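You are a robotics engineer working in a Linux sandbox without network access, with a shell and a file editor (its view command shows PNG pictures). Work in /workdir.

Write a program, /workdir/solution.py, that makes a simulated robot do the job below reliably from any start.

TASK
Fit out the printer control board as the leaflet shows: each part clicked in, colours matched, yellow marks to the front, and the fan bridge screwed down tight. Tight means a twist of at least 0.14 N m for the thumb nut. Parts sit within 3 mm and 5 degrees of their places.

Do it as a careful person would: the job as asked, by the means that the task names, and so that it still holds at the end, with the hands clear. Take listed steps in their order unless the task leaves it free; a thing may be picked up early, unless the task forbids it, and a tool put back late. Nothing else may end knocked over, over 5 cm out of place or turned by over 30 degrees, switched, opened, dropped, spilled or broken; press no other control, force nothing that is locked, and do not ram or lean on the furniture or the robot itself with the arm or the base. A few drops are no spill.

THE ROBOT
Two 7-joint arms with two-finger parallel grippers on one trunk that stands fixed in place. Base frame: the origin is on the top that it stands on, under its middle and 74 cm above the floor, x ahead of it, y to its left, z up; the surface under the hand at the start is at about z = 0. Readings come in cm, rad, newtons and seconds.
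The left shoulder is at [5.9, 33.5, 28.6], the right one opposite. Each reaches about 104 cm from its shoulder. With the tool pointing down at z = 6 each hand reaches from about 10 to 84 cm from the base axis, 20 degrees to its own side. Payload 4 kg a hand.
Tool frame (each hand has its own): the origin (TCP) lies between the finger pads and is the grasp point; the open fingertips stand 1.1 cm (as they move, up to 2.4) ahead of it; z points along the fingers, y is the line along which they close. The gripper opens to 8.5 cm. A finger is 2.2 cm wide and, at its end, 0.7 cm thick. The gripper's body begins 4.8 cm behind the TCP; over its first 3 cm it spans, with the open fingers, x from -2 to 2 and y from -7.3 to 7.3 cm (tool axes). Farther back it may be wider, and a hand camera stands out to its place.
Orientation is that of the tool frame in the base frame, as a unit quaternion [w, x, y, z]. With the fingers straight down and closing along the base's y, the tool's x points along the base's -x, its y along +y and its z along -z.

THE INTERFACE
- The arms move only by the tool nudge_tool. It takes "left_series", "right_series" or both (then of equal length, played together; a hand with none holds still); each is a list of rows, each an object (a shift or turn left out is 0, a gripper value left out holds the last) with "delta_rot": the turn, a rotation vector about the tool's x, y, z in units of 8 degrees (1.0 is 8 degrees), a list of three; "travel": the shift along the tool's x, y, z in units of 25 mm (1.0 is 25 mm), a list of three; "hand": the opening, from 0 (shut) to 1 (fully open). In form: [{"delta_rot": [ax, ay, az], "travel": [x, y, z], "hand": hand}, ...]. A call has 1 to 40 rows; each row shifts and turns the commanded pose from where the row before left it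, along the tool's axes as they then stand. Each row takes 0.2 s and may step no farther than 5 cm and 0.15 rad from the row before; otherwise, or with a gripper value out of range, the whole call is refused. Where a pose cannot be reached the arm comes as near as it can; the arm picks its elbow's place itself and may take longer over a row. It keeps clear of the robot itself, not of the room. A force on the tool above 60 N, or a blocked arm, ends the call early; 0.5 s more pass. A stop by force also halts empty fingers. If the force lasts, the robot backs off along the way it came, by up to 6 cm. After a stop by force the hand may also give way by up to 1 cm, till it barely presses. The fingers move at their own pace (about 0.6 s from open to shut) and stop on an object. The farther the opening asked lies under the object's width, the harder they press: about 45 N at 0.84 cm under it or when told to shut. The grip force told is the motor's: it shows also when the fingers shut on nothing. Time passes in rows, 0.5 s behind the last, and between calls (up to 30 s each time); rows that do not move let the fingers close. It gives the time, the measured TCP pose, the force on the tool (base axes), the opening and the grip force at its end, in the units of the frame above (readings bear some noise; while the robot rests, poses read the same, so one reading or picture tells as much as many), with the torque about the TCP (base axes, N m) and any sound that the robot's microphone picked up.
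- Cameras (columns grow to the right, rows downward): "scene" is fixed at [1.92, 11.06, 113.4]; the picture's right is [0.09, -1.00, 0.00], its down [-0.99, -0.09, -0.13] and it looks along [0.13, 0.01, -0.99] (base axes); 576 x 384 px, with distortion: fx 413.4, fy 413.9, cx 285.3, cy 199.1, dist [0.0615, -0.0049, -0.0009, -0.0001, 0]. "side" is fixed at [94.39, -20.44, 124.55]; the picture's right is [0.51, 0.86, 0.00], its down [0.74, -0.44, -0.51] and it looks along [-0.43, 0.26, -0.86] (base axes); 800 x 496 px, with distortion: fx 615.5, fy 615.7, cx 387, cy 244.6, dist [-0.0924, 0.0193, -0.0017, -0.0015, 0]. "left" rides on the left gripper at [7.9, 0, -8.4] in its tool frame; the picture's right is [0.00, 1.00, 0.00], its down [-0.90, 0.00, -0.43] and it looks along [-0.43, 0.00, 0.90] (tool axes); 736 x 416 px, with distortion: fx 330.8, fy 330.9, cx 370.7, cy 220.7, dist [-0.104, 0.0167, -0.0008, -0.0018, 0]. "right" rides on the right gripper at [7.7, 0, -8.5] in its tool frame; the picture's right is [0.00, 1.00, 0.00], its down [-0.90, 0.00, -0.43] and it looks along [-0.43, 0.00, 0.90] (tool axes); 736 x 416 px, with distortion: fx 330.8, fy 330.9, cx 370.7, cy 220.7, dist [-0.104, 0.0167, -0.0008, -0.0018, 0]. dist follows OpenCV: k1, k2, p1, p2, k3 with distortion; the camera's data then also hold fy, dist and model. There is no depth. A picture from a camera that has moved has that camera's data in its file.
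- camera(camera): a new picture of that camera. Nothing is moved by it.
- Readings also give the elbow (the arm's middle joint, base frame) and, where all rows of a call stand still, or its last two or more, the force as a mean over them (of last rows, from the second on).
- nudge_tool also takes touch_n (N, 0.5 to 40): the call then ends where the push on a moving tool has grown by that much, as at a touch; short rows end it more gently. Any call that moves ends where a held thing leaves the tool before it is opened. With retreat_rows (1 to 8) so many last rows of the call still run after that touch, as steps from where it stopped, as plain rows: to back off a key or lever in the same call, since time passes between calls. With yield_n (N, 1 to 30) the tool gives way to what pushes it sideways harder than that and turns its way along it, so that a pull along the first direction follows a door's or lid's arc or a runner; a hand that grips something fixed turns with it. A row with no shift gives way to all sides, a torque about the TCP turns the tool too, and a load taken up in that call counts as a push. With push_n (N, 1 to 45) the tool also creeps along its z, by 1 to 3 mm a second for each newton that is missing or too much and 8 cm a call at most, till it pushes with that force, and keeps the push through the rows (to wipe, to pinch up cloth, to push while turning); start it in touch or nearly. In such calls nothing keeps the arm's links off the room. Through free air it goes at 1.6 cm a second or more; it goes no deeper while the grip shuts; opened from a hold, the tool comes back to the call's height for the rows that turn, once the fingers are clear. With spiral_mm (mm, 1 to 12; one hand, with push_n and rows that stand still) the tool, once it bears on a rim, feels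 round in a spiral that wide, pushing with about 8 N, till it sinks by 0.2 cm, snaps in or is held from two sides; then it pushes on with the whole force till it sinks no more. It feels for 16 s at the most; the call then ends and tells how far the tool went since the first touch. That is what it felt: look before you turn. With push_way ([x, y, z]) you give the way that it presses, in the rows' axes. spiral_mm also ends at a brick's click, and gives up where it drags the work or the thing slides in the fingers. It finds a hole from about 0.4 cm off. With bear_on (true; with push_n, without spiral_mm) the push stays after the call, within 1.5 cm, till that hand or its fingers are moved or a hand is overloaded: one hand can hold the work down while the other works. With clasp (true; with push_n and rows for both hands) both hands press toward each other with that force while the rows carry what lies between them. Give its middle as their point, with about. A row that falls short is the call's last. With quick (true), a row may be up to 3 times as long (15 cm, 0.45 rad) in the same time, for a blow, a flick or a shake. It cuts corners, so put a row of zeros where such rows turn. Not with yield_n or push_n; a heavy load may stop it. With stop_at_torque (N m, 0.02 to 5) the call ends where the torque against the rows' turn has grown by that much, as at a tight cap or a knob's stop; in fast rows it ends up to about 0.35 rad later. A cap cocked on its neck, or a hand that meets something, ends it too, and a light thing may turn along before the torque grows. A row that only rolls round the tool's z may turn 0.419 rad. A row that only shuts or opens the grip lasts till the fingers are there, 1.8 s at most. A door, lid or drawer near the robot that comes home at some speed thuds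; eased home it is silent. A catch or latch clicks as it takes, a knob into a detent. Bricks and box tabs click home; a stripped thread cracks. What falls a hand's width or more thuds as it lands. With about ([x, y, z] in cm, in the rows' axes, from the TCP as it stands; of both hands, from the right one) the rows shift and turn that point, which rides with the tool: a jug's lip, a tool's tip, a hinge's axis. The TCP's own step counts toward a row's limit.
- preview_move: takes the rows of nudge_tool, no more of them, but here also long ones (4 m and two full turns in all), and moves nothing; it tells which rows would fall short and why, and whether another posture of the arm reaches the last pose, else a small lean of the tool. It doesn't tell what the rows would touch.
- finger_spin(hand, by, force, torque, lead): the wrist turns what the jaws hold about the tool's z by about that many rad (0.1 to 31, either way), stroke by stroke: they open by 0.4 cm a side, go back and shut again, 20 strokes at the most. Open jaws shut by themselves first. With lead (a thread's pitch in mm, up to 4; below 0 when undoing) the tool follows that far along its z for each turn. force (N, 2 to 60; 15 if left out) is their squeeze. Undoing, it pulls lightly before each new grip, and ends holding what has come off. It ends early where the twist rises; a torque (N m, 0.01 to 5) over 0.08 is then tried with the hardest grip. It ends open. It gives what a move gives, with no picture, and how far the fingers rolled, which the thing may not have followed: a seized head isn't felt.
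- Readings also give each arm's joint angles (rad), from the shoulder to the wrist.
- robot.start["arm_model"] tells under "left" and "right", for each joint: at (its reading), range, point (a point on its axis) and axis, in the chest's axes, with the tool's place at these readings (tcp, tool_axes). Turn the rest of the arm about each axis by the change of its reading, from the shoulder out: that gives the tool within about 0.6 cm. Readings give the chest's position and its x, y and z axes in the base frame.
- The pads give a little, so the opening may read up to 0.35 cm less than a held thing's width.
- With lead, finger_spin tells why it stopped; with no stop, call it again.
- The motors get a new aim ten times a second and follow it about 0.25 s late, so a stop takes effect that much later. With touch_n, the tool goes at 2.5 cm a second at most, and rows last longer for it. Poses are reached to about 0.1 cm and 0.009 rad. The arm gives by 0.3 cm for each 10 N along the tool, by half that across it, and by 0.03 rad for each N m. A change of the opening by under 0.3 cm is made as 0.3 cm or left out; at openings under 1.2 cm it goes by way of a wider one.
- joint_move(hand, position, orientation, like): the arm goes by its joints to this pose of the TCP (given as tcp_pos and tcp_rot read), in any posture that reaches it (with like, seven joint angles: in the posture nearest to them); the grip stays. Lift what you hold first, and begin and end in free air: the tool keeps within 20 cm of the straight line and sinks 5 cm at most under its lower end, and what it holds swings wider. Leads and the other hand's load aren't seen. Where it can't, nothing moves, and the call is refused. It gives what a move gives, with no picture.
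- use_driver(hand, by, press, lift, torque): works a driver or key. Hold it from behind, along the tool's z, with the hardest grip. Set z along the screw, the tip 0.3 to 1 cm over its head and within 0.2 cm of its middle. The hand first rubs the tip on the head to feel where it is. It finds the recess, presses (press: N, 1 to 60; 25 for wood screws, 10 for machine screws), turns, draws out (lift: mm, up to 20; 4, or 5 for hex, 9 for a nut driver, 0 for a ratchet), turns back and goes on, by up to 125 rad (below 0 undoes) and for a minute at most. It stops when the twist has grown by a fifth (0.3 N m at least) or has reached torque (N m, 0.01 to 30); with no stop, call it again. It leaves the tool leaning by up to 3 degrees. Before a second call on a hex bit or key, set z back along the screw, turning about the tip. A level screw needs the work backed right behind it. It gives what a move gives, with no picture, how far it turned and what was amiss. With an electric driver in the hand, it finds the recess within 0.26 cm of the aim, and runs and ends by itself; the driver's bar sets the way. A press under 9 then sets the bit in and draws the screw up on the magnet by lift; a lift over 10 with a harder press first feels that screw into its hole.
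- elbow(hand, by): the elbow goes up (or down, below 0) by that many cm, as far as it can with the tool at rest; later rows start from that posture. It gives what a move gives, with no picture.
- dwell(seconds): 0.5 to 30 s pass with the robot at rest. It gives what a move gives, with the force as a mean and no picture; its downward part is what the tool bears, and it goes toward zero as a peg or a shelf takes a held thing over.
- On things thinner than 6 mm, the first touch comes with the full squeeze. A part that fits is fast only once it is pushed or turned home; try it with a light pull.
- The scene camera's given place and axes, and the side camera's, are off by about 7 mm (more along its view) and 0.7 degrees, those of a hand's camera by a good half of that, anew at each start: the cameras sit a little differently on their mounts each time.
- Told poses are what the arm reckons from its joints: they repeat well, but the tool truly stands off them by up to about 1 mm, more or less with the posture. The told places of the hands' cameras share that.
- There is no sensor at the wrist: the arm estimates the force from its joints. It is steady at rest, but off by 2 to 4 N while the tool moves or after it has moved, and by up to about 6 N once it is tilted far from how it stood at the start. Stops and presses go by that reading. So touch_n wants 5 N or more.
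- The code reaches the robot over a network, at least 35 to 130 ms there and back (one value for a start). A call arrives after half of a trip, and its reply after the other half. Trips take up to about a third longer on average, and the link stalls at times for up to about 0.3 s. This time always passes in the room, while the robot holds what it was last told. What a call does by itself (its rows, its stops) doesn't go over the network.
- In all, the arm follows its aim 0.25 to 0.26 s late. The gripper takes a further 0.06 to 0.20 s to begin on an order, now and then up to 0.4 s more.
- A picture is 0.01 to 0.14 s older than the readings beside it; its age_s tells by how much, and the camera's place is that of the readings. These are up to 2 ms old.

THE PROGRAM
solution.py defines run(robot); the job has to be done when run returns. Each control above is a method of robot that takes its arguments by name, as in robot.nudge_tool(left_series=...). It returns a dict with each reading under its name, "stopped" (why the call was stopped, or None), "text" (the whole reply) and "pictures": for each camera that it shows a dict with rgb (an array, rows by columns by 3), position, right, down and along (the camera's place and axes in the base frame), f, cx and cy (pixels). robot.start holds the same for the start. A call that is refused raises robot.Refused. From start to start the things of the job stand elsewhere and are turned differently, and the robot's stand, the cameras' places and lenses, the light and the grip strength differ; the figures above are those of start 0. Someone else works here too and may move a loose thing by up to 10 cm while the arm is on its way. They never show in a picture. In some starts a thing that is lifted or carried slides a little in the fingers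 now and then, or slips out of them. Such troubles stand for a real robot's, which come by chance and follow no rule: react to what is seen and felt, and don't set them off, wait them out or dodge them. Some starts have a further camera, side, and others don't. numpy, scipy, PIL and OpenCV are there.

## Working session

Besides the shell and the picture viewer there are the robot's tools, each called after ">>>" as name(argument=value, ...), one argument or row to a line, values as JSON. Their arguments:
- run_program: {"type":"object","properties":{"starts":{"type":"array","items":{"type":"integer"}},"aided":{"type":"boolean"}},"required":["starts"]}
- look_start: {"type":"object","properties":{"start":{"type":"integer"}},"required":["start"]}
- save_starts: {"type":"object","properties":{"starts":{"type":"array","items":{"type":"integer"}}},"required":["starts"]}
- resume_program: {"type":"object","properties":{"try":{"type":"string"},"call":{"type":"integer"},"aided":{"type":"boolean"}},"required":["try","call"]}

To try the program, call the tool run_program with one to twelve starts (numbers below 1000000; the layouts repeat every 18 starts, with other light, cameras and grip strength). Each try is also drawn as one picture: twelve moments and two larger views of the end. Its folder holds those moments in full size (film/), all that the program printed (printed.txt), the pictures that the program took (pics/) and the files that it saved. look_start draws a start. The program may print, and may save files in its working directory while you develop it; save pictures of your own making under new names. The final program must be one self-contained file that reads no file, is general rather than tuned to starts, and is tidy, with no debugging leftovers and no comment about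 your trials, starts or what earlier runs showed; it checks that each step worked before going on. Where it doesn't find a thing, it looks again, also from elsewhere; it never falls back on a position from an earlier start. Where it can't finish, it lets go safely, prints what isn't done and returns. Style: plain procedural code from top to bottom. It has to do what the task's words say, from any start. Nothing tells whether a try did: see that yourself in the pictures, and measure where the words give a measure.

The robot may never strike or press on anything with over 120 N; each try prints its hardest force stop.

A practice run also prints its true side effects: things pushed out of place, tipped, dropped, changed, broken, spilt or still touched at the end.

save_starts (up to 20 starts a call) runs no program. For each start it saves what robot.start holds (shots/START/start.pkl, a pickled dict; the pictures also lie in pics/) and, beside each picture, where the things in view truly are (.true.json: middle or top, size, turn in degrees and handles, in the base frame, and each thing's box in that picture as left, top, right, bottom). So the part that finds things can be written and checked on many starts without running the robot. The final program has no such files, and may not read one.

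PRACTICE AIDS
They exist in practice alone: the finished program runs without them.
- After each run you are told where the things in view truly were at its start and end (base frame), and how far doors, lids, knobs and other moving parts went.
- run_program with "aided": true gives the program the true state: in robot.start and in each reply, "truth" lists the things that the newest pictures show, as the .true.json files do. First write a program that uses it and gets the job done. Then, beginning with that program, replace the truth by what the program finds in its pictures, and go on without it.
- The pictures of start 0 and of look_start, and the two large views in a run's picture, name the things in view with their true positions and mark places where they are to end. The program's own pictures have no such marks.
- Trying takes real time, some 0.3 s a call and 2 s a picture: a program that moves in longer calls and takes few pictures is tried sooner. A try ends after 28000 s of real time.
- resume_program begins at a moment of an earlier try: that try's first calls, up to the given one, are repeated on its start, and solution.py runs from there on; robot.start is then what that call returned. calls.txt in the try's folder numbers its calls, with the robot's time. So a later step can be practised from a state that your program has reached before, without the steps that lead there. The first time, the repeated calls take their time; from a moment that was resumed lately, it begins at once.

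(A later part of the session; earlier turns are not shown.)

```bash
sed -n 520,1030p /workdir/solution.py
```

```text
            normals.append(np.c_[np.cos(np.pi * grid[:, 0]), np.sin(np.pi * grid[:, 0]), np.zeros(len(grid))])
            points.append(middle + (normals[-1] + grid[:, 1:] * Z) * half)
            areas.append(np.full(len(grid), 4 * np.pi * half[0] * half[2] / len(grid)))
        paints += [paint] * (sum(map(len, points)) - len(paints))
    points, normals, areas, paints = (*map(np.concatenate, (points, normals, areas)), np.array(paints))
    outer = (distance_to(thing, points + 0.002 * normals) > 0) & (paints != VAGUE) & (areas > 0.1 * step ** 2)
    points, normals, areas, paints = points[outer], normals[outer], areas[outer], paints[outer]
    shown = []
    for around, down in itertools.product((np.arange(24) + 0.5) * np.pi / 12, (np.arange(12) + 0.5) * np.pi / 12):
        way = np.array([np.cos(around) * np.sin(down), np.sin(around) * np.sin(down), np.cos(down)])
        free = cast(thing, points + 0.002 * normals, np.tile(way, (len(points), 1)))[1] < 0
        shown.append(free * areas * np.maximum(normals @ way, 0))
    thing.cache["surface"] = points.astype(np.float32), paints, np.array(shown, np.float32)
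    return thing.cache["surface"]


def evidence(view, centre, radius, known):
    """A close-up of the view around a point, telling for each paint how much better than the known
    things it explains each pixel, and how far off those things are."""
    eye = camera_pose(view)[:3, 3]
    distance, way = np.linalg.norm(centre - eye), unit(centre - eye)
    across = unit(np.cross(camera_pose(view)[:3, 1], way))
    axes = np.stack([across, np.cross(way, across), way], 1)
    span = radius / np.sqrt(max(distance ** 2 - radius ** 2, 0.3 * distance ** 2))
    size = int(np.clip(2 * span * view.focal[0], 24, 110))
    line = span * cell_middles(size / 2, 1)
    rays = unit(np.stack([*np.meshgrid(line, line), np.ones((size, size))], -1)) @ axes.T
    pixel, depth = project(view, eye + distance * rays)
    reach, paint, _ = paint_along(TABLE, pose(), eye, rays.reshape(-1, 3), view.hiders + known)
    reach = np.where(in_picture(view, pixel, depth, 1).ravel(), reach * (rays @ way).ravel(), 0)
    gain = cv2.GaussianBlur(gain_over(view, pixel, paint).reshape(size, size, -1), (0, 0), 0.7).reshape(size * size, -1)
    unhidden = reach.reshape(size, size)[size // 3:-size // 3, size // 3:-size // 3] > distance - radius
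    return Record(camera=inverse(pose(axes, eye)), size=size, focal=size / 2 / span, gain=gain, share=unhidden.mean(),
                  distance=np.float32(distance), reach=reach.astype(np.float32), weight=min(1.0, 22 / distance) ** 2)


def region_score(thing, frames, closeups):
    """For each pose, the evidence over the area that the thing would show, and that area."""
    points, paints, shown = surface_of(thing)
    total, area = np.zeros(len(frames)), np.zeros(len(frames))
    middle = np.mean(bounds(thing), 0)
    for closeup in closeups:
        seen = (closeup.camera @ frames).astype(np.float32)
        x, y, depth = (seen[:, k, :3] @ points.T + seen[:, k, 3:] for k in range(3))
        column, row = (np.clip(v * closeup.focal / np.maximum(depth, 1) + closeup.size / 2, 0, closeup.size - 1)
                       .astype(np.int32) for v in (x, y))
        index = row * closeup.size + column
        weight = shown[directions_index(unit(inverse(seen)[:, :3, 3] - middle))] * (closeup.reach[index] > depth - 0.3)
        weight *= (closeup.distance / np.maximum(depth, 1)) ** 2
        total += closeup.weight * (weight * closeup.gain[index, paints]).sum(1)
        area += closeup.weight * weight.sum(1)
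    return total, area


def climb(score, frames, pivot, spread, keep, rounds=9, tries=14):
    """Improve many poses by ever smaller random shifts and turns (base axes), dropping the weaker ones."""
    random = np.random.default_rng(2)
    values = score(frames)
    counts = np.geomspace(len(frames), min(keep, len(frames)), rounds).round().astype(int)
    for count, scale in zip(counts, np.geomspace(1, 0.15, rounds)):
        best = np.argsort(-values)[:count]
        frames, values = frames[best], values[best]
        steps = random.normal(size=(count, tries * max(1, 12 // count), 6)) * np.array(spread) * scale
        steps[:, ::2, 3:] *= 0.3
        rots = turn(steps[..., 3:]) @ frames[:, None, :3, :3]
        moved = pose(rots, carry(frames, pivot[None]) + steps[..., :3] - rots @ pivot)
        scores = score(moved.reshape(-1, 4, 4)).reshape(count, -1)
        better = scores.max(1) > values
        frames[better], values[better] = moved[np.arange(count), scores.argmax(1)][better], scores.max(1)[better]
    order = np.argsort(-values)
    return frames[order], values[order]


# ---------------------------------------------------------------- finding things

GRID_STEP = 0.5
GRID = np.stack(np.meshgrid(np.arange(-10, 70, GRID_STEP), np.arange(-68, 86, GRID_STEP), [0.8]), -1)[:, :, 0]
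FLAT = np.array([1, 1, 0, 0, 0, 1])


def gain_over(view, pixel, paint):
    """How much better each paint explains the pixels than the paints that are expected there."""
    odds = paint_odds(sample(view.image, pixel) * view.gain).reshape(len(paint), -1)
    expected = 0.8 * odds[np.arange(len(odds)), paint] + 0.2 * odds[:, VAGUE]
    return np.clip(np.log(0.95 * odds + 0.05 * odds[:, VAGUE:VAGUE + 1]) - np.log(expected)[:, None], -3, 3)


def ground_under(points, known):
    """The height of the board's top for points that are well over it, else that of the table."""
    inside = [(np.abs(carry(inverse(f), points)[..., :2]) < (10, 6)).all(-1) for t, f in known if t is BOARD]
    return BOARD_HEIGHT * np.any(inside + [np.zeros(points.shape[:-1])], 0)


def table_map(views, known):
    """The mean evidence for each paint over a grid just above the table and the board.

    Pale wood hardly differs from the table in colour, so its evidence is that of a light ridge."""
    total, count, grid = 0, 0.7, GRID + ground_under(GRID, known)[..., None] * Z
    for view in views:
        eye = camera_pose(view)[:3, 3]
        pixel, depth = project(view, grid)
        seen = in_picture(view, pixel, depth, 1).ravel()
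        away = (grid - eye).reshape(-1, 3)
        reach, paint = np.zeros(len(away)), np.full(len(away), VAGUE)
        reach[seen], paint[seen], _ = paint_along(TABLE, pose(), eye, unit(away[seen]), view.hiders + known)
        weight = ((reach > np.linalg.norm(away, axis=1) - 2) * unit(away)[:, 2] ** 2).astype(np.float32)
        gain = np.maximum(gain_over(view, pixel, paint), -1)
        light = np.log(sample(view.image, pixel).sum(2) + 20)
        wooden = cv2.erode(((gain[:, VAGUE] < 0.5) & (paint == WOOD)).reshape(light.shape) * 1.0, np.ones((5, 5)))
        gain[:, PALE] = (wooden * np.clip(20 * (light - cv2.GaussianBlur(light, (0, 0), 1.6)), -2, 2)).ravel()
        total, count = total + weight[:, None] * gain, count + weight[:, None]
    return (total / count).reshape(GRID.shape[:2] + (-1,))


def table_outline(evidence_map):
    """Half the length and width of the table's top, and its pose."""
    wood = cv2.erode((evidence_map[..., VAGUE] < -0.3).astype(np.uint8), np.ones((3, 3)))
    outline = max(cv2.findContours(wood, cv2.RETR_EXTERNAL, cv2.CHAIN_APPROX_SIMPLE)[0], key=cv2.contourArea)
    middle, size, angle = cv2.minAreaRect((GRID[0, 0, :2] + GRID_STEP * outline).astype(np.float32))
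    return np.array(size) / 2, pose(turn(angle * DEG * Z), (*middle, 0))


def within_table(table, points):
    """How far points lie within the table's edges."""
    half, frame = table
    return (half - np.abs(carry(inverse(frame), points)[..., :2])).min(-1)


def beyond_table(table):
    """A flat border that stands for whatever is seen past the table's edges."""
    (x, y), frame = table
    return shape([box("vague", side * (x + 49), 0, -1, 0.01, 100, 2 * y + 200) for side in (-1, 1)] +
                 [box("vague", 0, side * (y + 49), -1, 0.012, 2 * x, 100) for side in (-1, 1)]), frame


def tops_of(level, apart, count):
    """The cells of the highest local maxima of a map."""
    window = np.ones((2 * int(apart / GRID_STEP) + 1,) * 2)
    rows, columns = np.nonzero((level == cv2.dilate(level, window)) & (level > 0.1))
    return sorted(zip(rows, columns), key=lambda cell: -level[cell])[:count]


def stamp(level, thing, paint, angles, count):
    """The level poses in which the thing's paint, seen from above, best matches a map."""
    size = int(np.linalg.norm(np.abs(bounds(thing)).max(0)[:2]) / GRID_STEP) + 4
    line = np.arange(-size, size + 1) * GRID_STEP
    above = np.stack(np.meshgrid(line, line, [50.0]), -1).reshape(-1, 3)
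    scores = []
    for angle in angles:
        solid = cast(thing, above @ turn(angle * Z), np.tile(-Z, (len(above), 1)))[1].reshape(len(line), -1)
        around = cv2.dilate((solid >= 0) * 1.0, np.ones((5, 5))) * (solid < 0)
        kernel = (solid >= 0) * (thing.paint[solid] == PAINT_NAMES.index(paint)) - 0.7 * around
        scores.append(cv2.filter2D(level.astype(np.float32), -1, kernel, borderType=cv2.BORDER_CONSTANT))
    scores = np.array(scores)
    return [pose(turn(angles[scores[:, row, column].argmax()] * Z), GRID[row, column] * [1, 1, 0])
            for row, column in tops_of(scores.max(0), 6, count)]


def layer(evidence_map, *paints):
    return evidence_map[..., [PAINT_NAMES.index(p) for p in paints]].max(2).astype(np.float32)


def best_views(views, point, known, count):
    """The views that show a point best."""
    worth = []
    for view in views:
        eye = camera_pose(view)[:3, 3]
        points = point + np.array([[0, 0, 0], [1, 1, 0], [1, -1, 0], [-1, 1, 0], [-1, -1, 0]]) * 0.8
        reach = paint_along(TABLE, pose(), eye, unit(points - eye), view.hiders + known)[0]
        distance = np.linalg.norm(point - eye)
        worth.append((in_picture(view, *project(view, points), 4) & (reach > distance - 3.5)).mean() ** 2 / distance)
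    return [views[k] for k in np.argsort(worth)[::-1][:count] if worth[k] > 0.1 * max(worth)]


def yaws(count, full=2 * np.pi):
    return turn(np.arange(count)[:, None] * full / count * Z)


def scorer(thing, views, centre, radius, known):
    closeups = [evidence(view, centre, radius, known) for view in views]
    return lambda frames: region_score(thing, frames, closeups)[0]


def match_board(view, frame, slack):
    """The board's edges matched in one view, whose camera may be off by the slack; None if they don't fit."""
    score = scorer(BOARD, [view], frame[:3, 3], 16, [])
    frame = climb(score, frame[None].copy(), np.zeros(3), FLAT * slack * [1, 1, 0, 0, 0, 0.03], 1, 6, 5)[0][0]
    frame, matches = fit_edges(BOARD, frame, [view], (5, 4, 3, 2), 0.3, (1, 1, 1, 0.02, 0.02, 0.05))
    if matches and len(matches[0].weight) > 150 and edge_agreement(matches, frame) > 0.35:
        return matches[0]
    return None


def match_fingers(view):
    """The fingers' edges matched in a view, from the best of several first guesses."""
    fingers, bare = view.hiders[0][0], Record(**{**vars(view), "hiders": []})
    score = scorer(fingers, [bare], view.tool[:3, 3], 8, [])
    frame = climb(score, view.tool[None].copy(), np.zeros(3), [0.4, 0.4, 0.4, 0, 0, 0], 1, 6, 5)[0][0]
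    ray = unit(frame[:3, 3] - view.told[:3, 3])
    fits = [fit_edges(fingers, pose(at=by * ray) @ frame, [bare], (9, 6, 4, 3, 2), 0.15, (1, 1, 1, 0.01, 0.01, 0.01))
            for by in (-0.4, 0.4, 1.2)]
    frame, matches = max(fits, key=lambda fit: edge_agreement(fit[1], fit[0]))
    return matches[0] if edge_agreement(matches, frame) > 0.4 else None


def calibrate(hands, views, board):
    """Correct the hand cameras' mounts from the fingers and the board; gives the board's pose.

    Each view may see the board a little aside, by the arm's own error in that posture."""
    showing = [v for v in views if in_picture(v, *project(v, board[:3, 3]), 0)]
    on_board = [m for m in (match_board(v, board, 0.7) for v in showing) if m]
    on_fingers = [m for m in map(match_fingers, views[::2]) if m]
    matches, names = on_board + on_fingers, [hand.name for hand in hands]

    def errors(value):
        changes = twist(value.reshape(-1, 6))
        frames = list(board @ changes[2] @ changes[3:]) + [m.view.tool for m in on_fingers]
        return np.concatenate([edge_errors(m, frame, m.view.told @ changes[names.index(m.view.hand)])
                               for m, frame in zip(matches, frames)])

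    spread = np.ravel([(0.5, 0.5, 0.5, 0.01, 0.01, 0.01)] * 2 + [(2, 2, 0.004, 1e-5, 1e-5, 0.1)] +
                      [(0.06, 0.06, 0.06, 0.001, 0.001, 0.002)] * len(on_board))
    value = np.zeros(len(spread))
    for scale in (10, 3, 1.2):
        value = solve(errors, 0.2 * np.concatenate([m.weight for m in matches]), value, spread, scale)
    hands[0].mount[:], hands[1].mount[:] = value[:6], value[6:12]
    return board @ twist(value[12:18])


def middle_of(thing):
    return np.mean(bounds(thing), 0)


def turn_onto(a, b):
    """The least turn that takes one direction onto another."""
    axis = np.cross(a, b)
    if np.linalg.norm(axis) < 1e-6:
        axis = 1e-9 * np.cross(a, np.eye(3)[np.abs(a).argmin()])
    return turn(unit(axis) * np.arccos(np.clip(a @ b, -1, 1)))


def resting_ways(thing):
    """The directions in the thing's frame that may point down when it rests on a level top."""
    if "ways" not in thing.cache:
        hull = ConvexHull(corners_of(thing))
        ways = []
        for normal in hull.equations[:, :3]:
            face = hull.simplices[hull.equations[:, :3] @ normal > 0.9999]
            plane = turn_onto(normal, Z)[:2].T
            outline = cv2.convexHull((hull.points[face.ravel()] @ plane).astype(np.float32))
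            if cv2.pointPolygonTest(outline, tuple(middle_of(thing) @ plane), True) > 0.02 and \
                    all(normal @ way < 0.999 for way in ways):
                ways.append(normal)
        thing.cache["ways"] = np.array(ways)
    return thing.cache["ways"]


def corners_of(thing):
    square = np.array(list(itertools.product((-1, 1), repeat=3)))
    circle = np.array([(np.cos(a), np.sin(a), z) for a in np.arange(24) * np.pi / 12 for z in (-1, 1)])
    return np.concatenate([middle + half * (circle if is_round else square)
                           for middle, half, is_round in zip(thing.middle, thing.half, thing.round)
                           if half[2] > 0.03])


def distinct(thing, frames, count):
    """The first few of the poses that differ from each other."""
    kept = []
    for frame in frames:
        if len(kept) < count and not any(is_like(thing, frame, other, 0.5, 0.45) for other in kept):
            kept.append(frame)
    return kept


def is_like(thing, a, b, distance, angle):
    """Whether two poses put a thing in the same place, a ring's turn about its axis aside."""
    along = abs(a[:3, 2] @ b[:3, 2]) if is_reversible(thing) else a[:3, 2] @ b[:3, 2]
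    apart = np.arccos(np.clip(along, -1, 1)) if is_ring(thing) else angle_between(a[:3, :3], b[:3, :3])
    return apart < angle and np.linalg.norm(carry(a, middle_of(thing)) - carry(b, middle_of(thing))) < distance


def search_part(thing, views, centre, slack, known):
    """A few likely poses of a small thing near a point, by its colours alone, with their scores."""
    middle = middle_of(thing)
    radius = np.linalg.norm(bounds(thing)[1] - middle)
    closeups = [evidence(view, centre, radius + 1.5 * slack + 0.5, known) for view in views]
    corners, ground = corners_of(thing).astype(np.float32), ground_under(centre, known) - 0.1

    def score(frames):
        sunk = np.maximum(ground - (frames[:, 2, :3].astype(np.float32) @ corners.T).min(1) - frames[:, 2, 3], 0)
        return region_score(thing, frames, closeups)[0] - 10 * sunk ** 2 * len(views)

    downs = np.array([-Z, Z, X, unit(X - Z)]) if is_ring(thing) else np.r_[np.eye(3), -np.eye(3)]
    rots = (yaws(14)[:, None] @ np.array([turn_onto(down, -Z) for down in downs])).reshape(-1, 3, 3)
    frames, values = climb(score, pose(rots, centre - rots @ middle), middle,
                           [0.6 * slack, 0.6 * slack, 0.4, 0.3, 0.3, 0.3], 8, 9, 10)
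    return distinct(thing, frames[values > values[0] - 0.2 * abs(values[0]) - 0.1], 3), closeups


def settled(thing, frame, known):
    """The pose close by in which the thing rests on the level top under it, or None."""
    ways, middle = resting_ways(thing) @ frame[:3, :3].T, middle_of(thing)
    rot = turn_onto(ways[ways[:, 2].argmin()], -Z) @ frame[:3, :3]
    level = pose(rot, carry(frame, middle) - rot @ middle)
    above = carry(frame, middle) + 0.5 * Z
    top = above[2] - paint_along(TABLE, pose(), above, -Z[None], known)[0][0]
    drop = carry(level, corners_of(thing))[:, 2].min() - top
    return shift(z=-drop) @ level if abs(drop) < 0.6 else None


def judge(thing, frame, matches, closeups):
    """How well a pose fits: its colours, for each unit of the area that the thing usually shows, and its edges."""
    usual = surface_of(thing)[2].sum(1).mean() * sum(c.weight * c.share for c in closeups)
    colours, edges = region_score(thing, frame[None], closeups)[0][0] / (usual + 1e-6), edge_agreement(matches, frame)
    return Record(frame=frame, matches=matches, colours=colours, edges=edges, value=colours + 1.5 * edges,
                  amount=colours * surface_of(thing)[2].sum(1).mean())


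def edge_step(thing):
    return np.linalg.norm(np.subtract(*bounds(thing))) / 45 + 0.04


def room_around(thing, frame, known, table):
    points = carry(frame, hull_points(thing))
    return room_clearance(known, points[None], np.zeros(len(points)), table)[0]


def polish(thing, frame, views, closeups, known):
    """The better of the free and the resting fit from a pose; a thing only stays askew where it leans on another."""
    step = edge_step(thing)
    free = judge(thing, *fit_edges(thing, frame, views, (4, 2, 2), step, known=known), closeups)
    level = settled(thing, free.frame, known)
    if level is None:
        return free
    level, matches = fit_edges(thing, level, views, (4, 2, 2), step, FLAT * 0.5 + 1e-5, np.eye(3), known)
    resting = judge(thing, level, matches, closeups)
    resting.value += 0.2 if room_around(thing, free.frame, known, False) < 0.3 else 0.8
    return max(free, resting, key=lambda fit: fit.value)


def half_turned(frame):
    return frame @ pose(turn(np.pi * Z))


def mark_seen(thing, frame, views):
    """How much more like yellow than like its body a thing looks where its mark should be; 0 if that is hidden."""
    mark, contrasts = thing.paint == YELLOW, []
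    points = carry(frame, thing.middle[mark] + thing.half[mark] * (np.outer(np.linspace(-0.8, 0.8, 9), X) + Z))
    for view in views:
        eye, (pixel, depth) = camera_pose(view)[:3, 3], project(view, points)
        shown = in_picture(view, pixel, depth, 1) & (unit(eye - points) @ frame[:3, 2] > 0.3) & \
            (paint_along(thing, frame, eye, unit(points - eye), view.hiders)[1] == YELLOW)
        odds = paint_odds(sample(view.image, pixel[None])[0] * view.gain)[shown]
        odds = np.log(odds + 0.1 * odds[:, VAGUE, None])
        contrasts += list(odds[:, YELLOW] - odds[:, thing.paint[0]])
    return sum(contrasts) / (len(contrasts) + 3)


def look_alikes(thing, frame):
    """The poses that are most easily taken for the given one: it is turned over about the middle of its body."""
    if is_ring(thing):
        return [frame @ pose(turn(np.pi * X), 2 * middle_of(thing))]
    body = thing.paint == thing.paint[0]
    centre = ((thing.middle - thing.half)[body].min(0) + (thing.middle + thing.half)[body].max(0)) / 2
    return [frame @ pose(rot, centre - rot @ centre) for rot in turn(np.pi * np.eye(3))]


def locate_part(thing, views, centre, slack, known, earlier):
    """The best fit of a small thing near a point, where it had an earlier pose."""
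    guesses, closeups = search_part(thing, views, centre, slack, known)
    fits = [polish(thing, guess, views, closeups, known) for guess in guesses + [earlier]]
    best = max(fits, key=lambda fit: fit.value)
    fits += [polish(thing, guess, views, closeups, known) for guess in look_alikes(thing, best.frame)]
    return max(fits, key=lambda fit: fit.value)


HALF_TURN = np.arange(0, 180, 4) * DEG


def best_level_fit(thing, frames, views, known, lean=pose()):
    """Refine guesses for a thing that stands level by its edges. Gives the best and how well its edges agree."""
    fits = [(None, 0.0)]
    for frame in frames:
        showing = best_views(views, frame[:3, 3], known, 6)
        frame, matches = fit_edges(thing, frame @ lean, showing, (7, 4, 2, 2), 0.4,
                                   FLAT * [1, 1, 0, 0, 0, 0.1] + 1e-5, np.eye(3), known)
        fits.append((frame @ inverse(lean), edge_agreement(matches, frame, 150)))
    return max(fits, key=lambda fit: fit[1])


def find_board(views, evidence_map):
    """The board's pose to about a centimetre, or None."""
    found = [(100, None)]
    for frame in stamp(layer(evidence_map, "board"), BOARD, "board", HALF_TURN, 3):
        frame = shift(z=BOARD_HEIGHT) @ frame
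        score = scorer(BOARD, best_views(views, frame[:3, 3], [], 4), frame[:3, 3], 18, [])
        both_ways = np.array([frame, half_turned(frame)])
        frames, values = climb(score, both_ways, np.zeros(3), FLAT * [1, 1, 0, 0, 0, 0.05], 2)
        found.append((values[0], frames[0]))
    return max(found, key=lambda f: f[0])[1]


def find_leaflet(views, evidence_map, board):
    """The pose of the leaflet's foot, which stands behind the board and faces it."""
    front = shape([box("vague", 0, 4, 0, 0.5, 42, 8), box("open", 0, 14, 0, 0.5, 48, 12)])
    behind = np.abs(carry(inverse(board), GRID) - 25 * Y).max(2) < 40
    angles = np.arctan2(board[1, 0], board[0, 0]) + np.arange(-12, 13, 1.5) * DEG
    frames = stamp(np.clip(layer(evidence_map, "vague"), -1, 1) * behind, front, "vague", angles, 2)
    return best_level_fit(LEAFLET, [f @ shift(x) for f in frames for x in (-0.8, 0, 0.8)], views, [], LEAFLET_LEAN)


def locate_bridge(thing, views, evidence_map, known):
    """The best fit of the fan bridge, which may lie askew on something, or None."""
    middle, fits = middle_of(thing), []
    for frame in stamp(layer(evidence_map, "teal"), thing, "teal", HALF_TURN, 1):
        views = best_views(views, carry(frame, middle), known, 5)
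        closeups = [evidence(view, carry(frame, middle), 13, known) for view in views]
        starts = np.array([frame @ pose(turn(a * X), z * Z) for a in (-0.4, 0, 0.4) for z in (0.2, 1.4, 4)])
        spread = [0.5, 0.5, 0.5, 0.1, 0.1, 0.05]
        frames = climb(lambda f: region_score(thing, f, closeups)[0], starts, middle, spread, 3)[0]
        frames = np.r_[frames, frames[:1] @ pose(turn(np.pi * X), 0.4 * Z)]
        fits += [judge(thing, *fit_edges(thing, f, views, (5, 3, 2, 2), 0.25, known=known), closeups) for f in frames]
    return max(fits, key=lambda fit: fit.value, default=None)


def find_rest(views, evidence_map, bridge, known):
    """The pose of the bridge's wooden rest: under the bridge if that lies level and raised, else near it; or None."""
    frames = [pose(turn(np.arctan2(bridge[1, 0], bridge[0, 0]) * Z), bridge[:3, 3] * [1, 1, 0])]
    under = bridge[2, 2] > 0.998 and abs(bridge[2, 3] - bounds(REST)[1][2]) < 0.25
    if not under:
        near = np.linalg.norm(GRID - bridge[:3, 3], axis=2) < 25
        frames += stamp(layer(evidence_map, "pale") * near, REST, "pale", HALF_TURN, 2)
    frame, agreement = best_level_fit(REST, [f @ shift(x) for f in frames for x in (-1.2, 0, 1.2)], views, known)
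    return frame if agreement > 0.15 else frames[0] if under else None


def leftover(thing, frame, views, known):
    """The area close around a fitted part, in its own usual area, that neither it nor the known things explain.

    It counts for less on the board, which is glossy and full of small print."""
    centre, radius = carry(frame, middle_of(thing)), np.linalg.norm(np.subtract(*bounds(thing))) / 2 + 0.9
    gains = [evidence(view, centre, radius, known + [(thing, frame)]).gain[:, VAGUE] for view in views]
    area = np.median([np.clip(gain - 0.5, 0, 1).mean() for gain in gains]) * 4 * radius ** 2
    return area / surface_of(thing)[2].sum(1).mean() * (0.3 if ground_under(centre, known) else 1)


def worth(thing, fit, views, known, table):
    """How convincing a fit is as a whole; the real part mostly gets 2 or more.

    It lies within the table's edges, and it neither floats nor sinks into anything."""
    centre, room = carry(fit.frame, middle_of(thing)), room_around(thing, fit.frame, known, True)
    lowest = carry(fit.frame, corners_of(thing))[:, 2].min() - ground_under(centre, known)
    rests = np.clip(min(1.5 - room, 2 + 2 * room, 2.5 + 4 * lowest), 0.1, 1)
    return fit.amount * (0.3 + fit.edges) * max(0.1, 1 - leftover(thing, fit.frame, views, known)) * rests * \
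        np.clip(within_table(table, centre) / 4, 0, 1)


def find_parts(parts, views, evidence_map, known, table, eager=False):
    """Give each of the small parts the best fitting place at which none of the others fits better.

    An eager search makes do with a poor fit, for a close look to decide."""
    found = []
    for thing in {id(p.thing): p.thing for p in parts}.values():
        main = PAINT_NAMES[thing.paint[0]]
        plain = main in ("white", "navy", "black")
        level = np.maximum(layer(evidence_map, main, "black" if plain else main), 0)
        level = cv2.GaussianBlur(level, (0, 0), 1.2) - 1.3 * cv2.GaussianBlur(level, (0, 0), 4)
        for cell in tops_of(level, 1.5, 12 if plain else 8):
            centre = GRID[cell] + ground_under(GRID[cell], known) * Z
            showing = best_views(views, centre, known, 6 if eager else 3)
            guesses, closeups = search_part(thing, showing, centre, 0.8, known) if showing else ([], [])
            if guesses and judge(thing, guesses[0], [], closeups).colours > (0.1 if eager else 0.35) and \
                    (eager or leftover(thing, guesses[0], showing, known) < 1.2):
                fit = polish(thing, guesses[0], showing, closeups, known)
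                doubts = sum(np.linalg.norm(carry(fit.frame, middle_of(thing)) - place) < 1.5
                             for part in parts if part.thing is thing for place in part.ruled_out)
                found.append((worth(thing, fit, showing, known, table) * 0.5 ** doubts, thing, fit.frame))
    for value, thing, frame in sorted(found, key=lambda f: -f[0]):
        waiting = [p for p in parts if p.thing is thing and p.frame is None]
        taken = any(np.linalg.norm(centre_of(p) - carry(frame, middle_of(thing))) < 1.1
                    for p in parts if p.frame is not None)
        if waiting and not taken and value > (0 if eager else 1.5):
            waiting[0].frame = frame


def centre_of(part):
    return carry(part.frame, middle_of(part.thing))


def find_clutter(views, evidence_map, known):
    """Whatever else stands on the table, as columns as high as no view sees the table through them."""
    foreign = layer(evidence_map, "vague") > 0.5
    for thing, frame in known:
        foreign[foreign] = distance_to(thing, carry(inverse(frame), GRID[foreign])) > 1.2
    heights = np.zeros(foreign.shape, np.float32)
    if foreign.any():
        columns = GRID[foreign][:, None] + np.outer(np.arange(0, 28, 1.5), Z)
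        solid = np.ones(columns.shape[:2], bool)
        for view in views:
            pixel, depth = project(view, columns)
            odds = paint_odds(sample(view.image, pixel) * view.gain)
            solid &= ~(in_picture(view, pixel, depth, 1) & (odds[..., WOOD] > 2 * odds[..., VAGUE]))
        heights[foreign] = 1.5 * solid.cumprod(1).sum(1)
    heights *= cv2.morphologyEx(np.sign(heights), cv2.MORPH_OPEN, np.ones((3, 3)))
    heights, places = cv2.dilate(heights, np.ones((3, 3)))[1::3, 1::3], GRID[1::3, 1::3]
    count, labels = cv2.connectedComponents((heights > 0).astype(np.uint8))
    return [(shape([box("vague", x, y, 0, height + 0.8, 1.5, 1.5)
                    for (x, y, _), height in zip(places[labels == k], heights[labels == k])]), pose())
            for k in range(1, count)]
```

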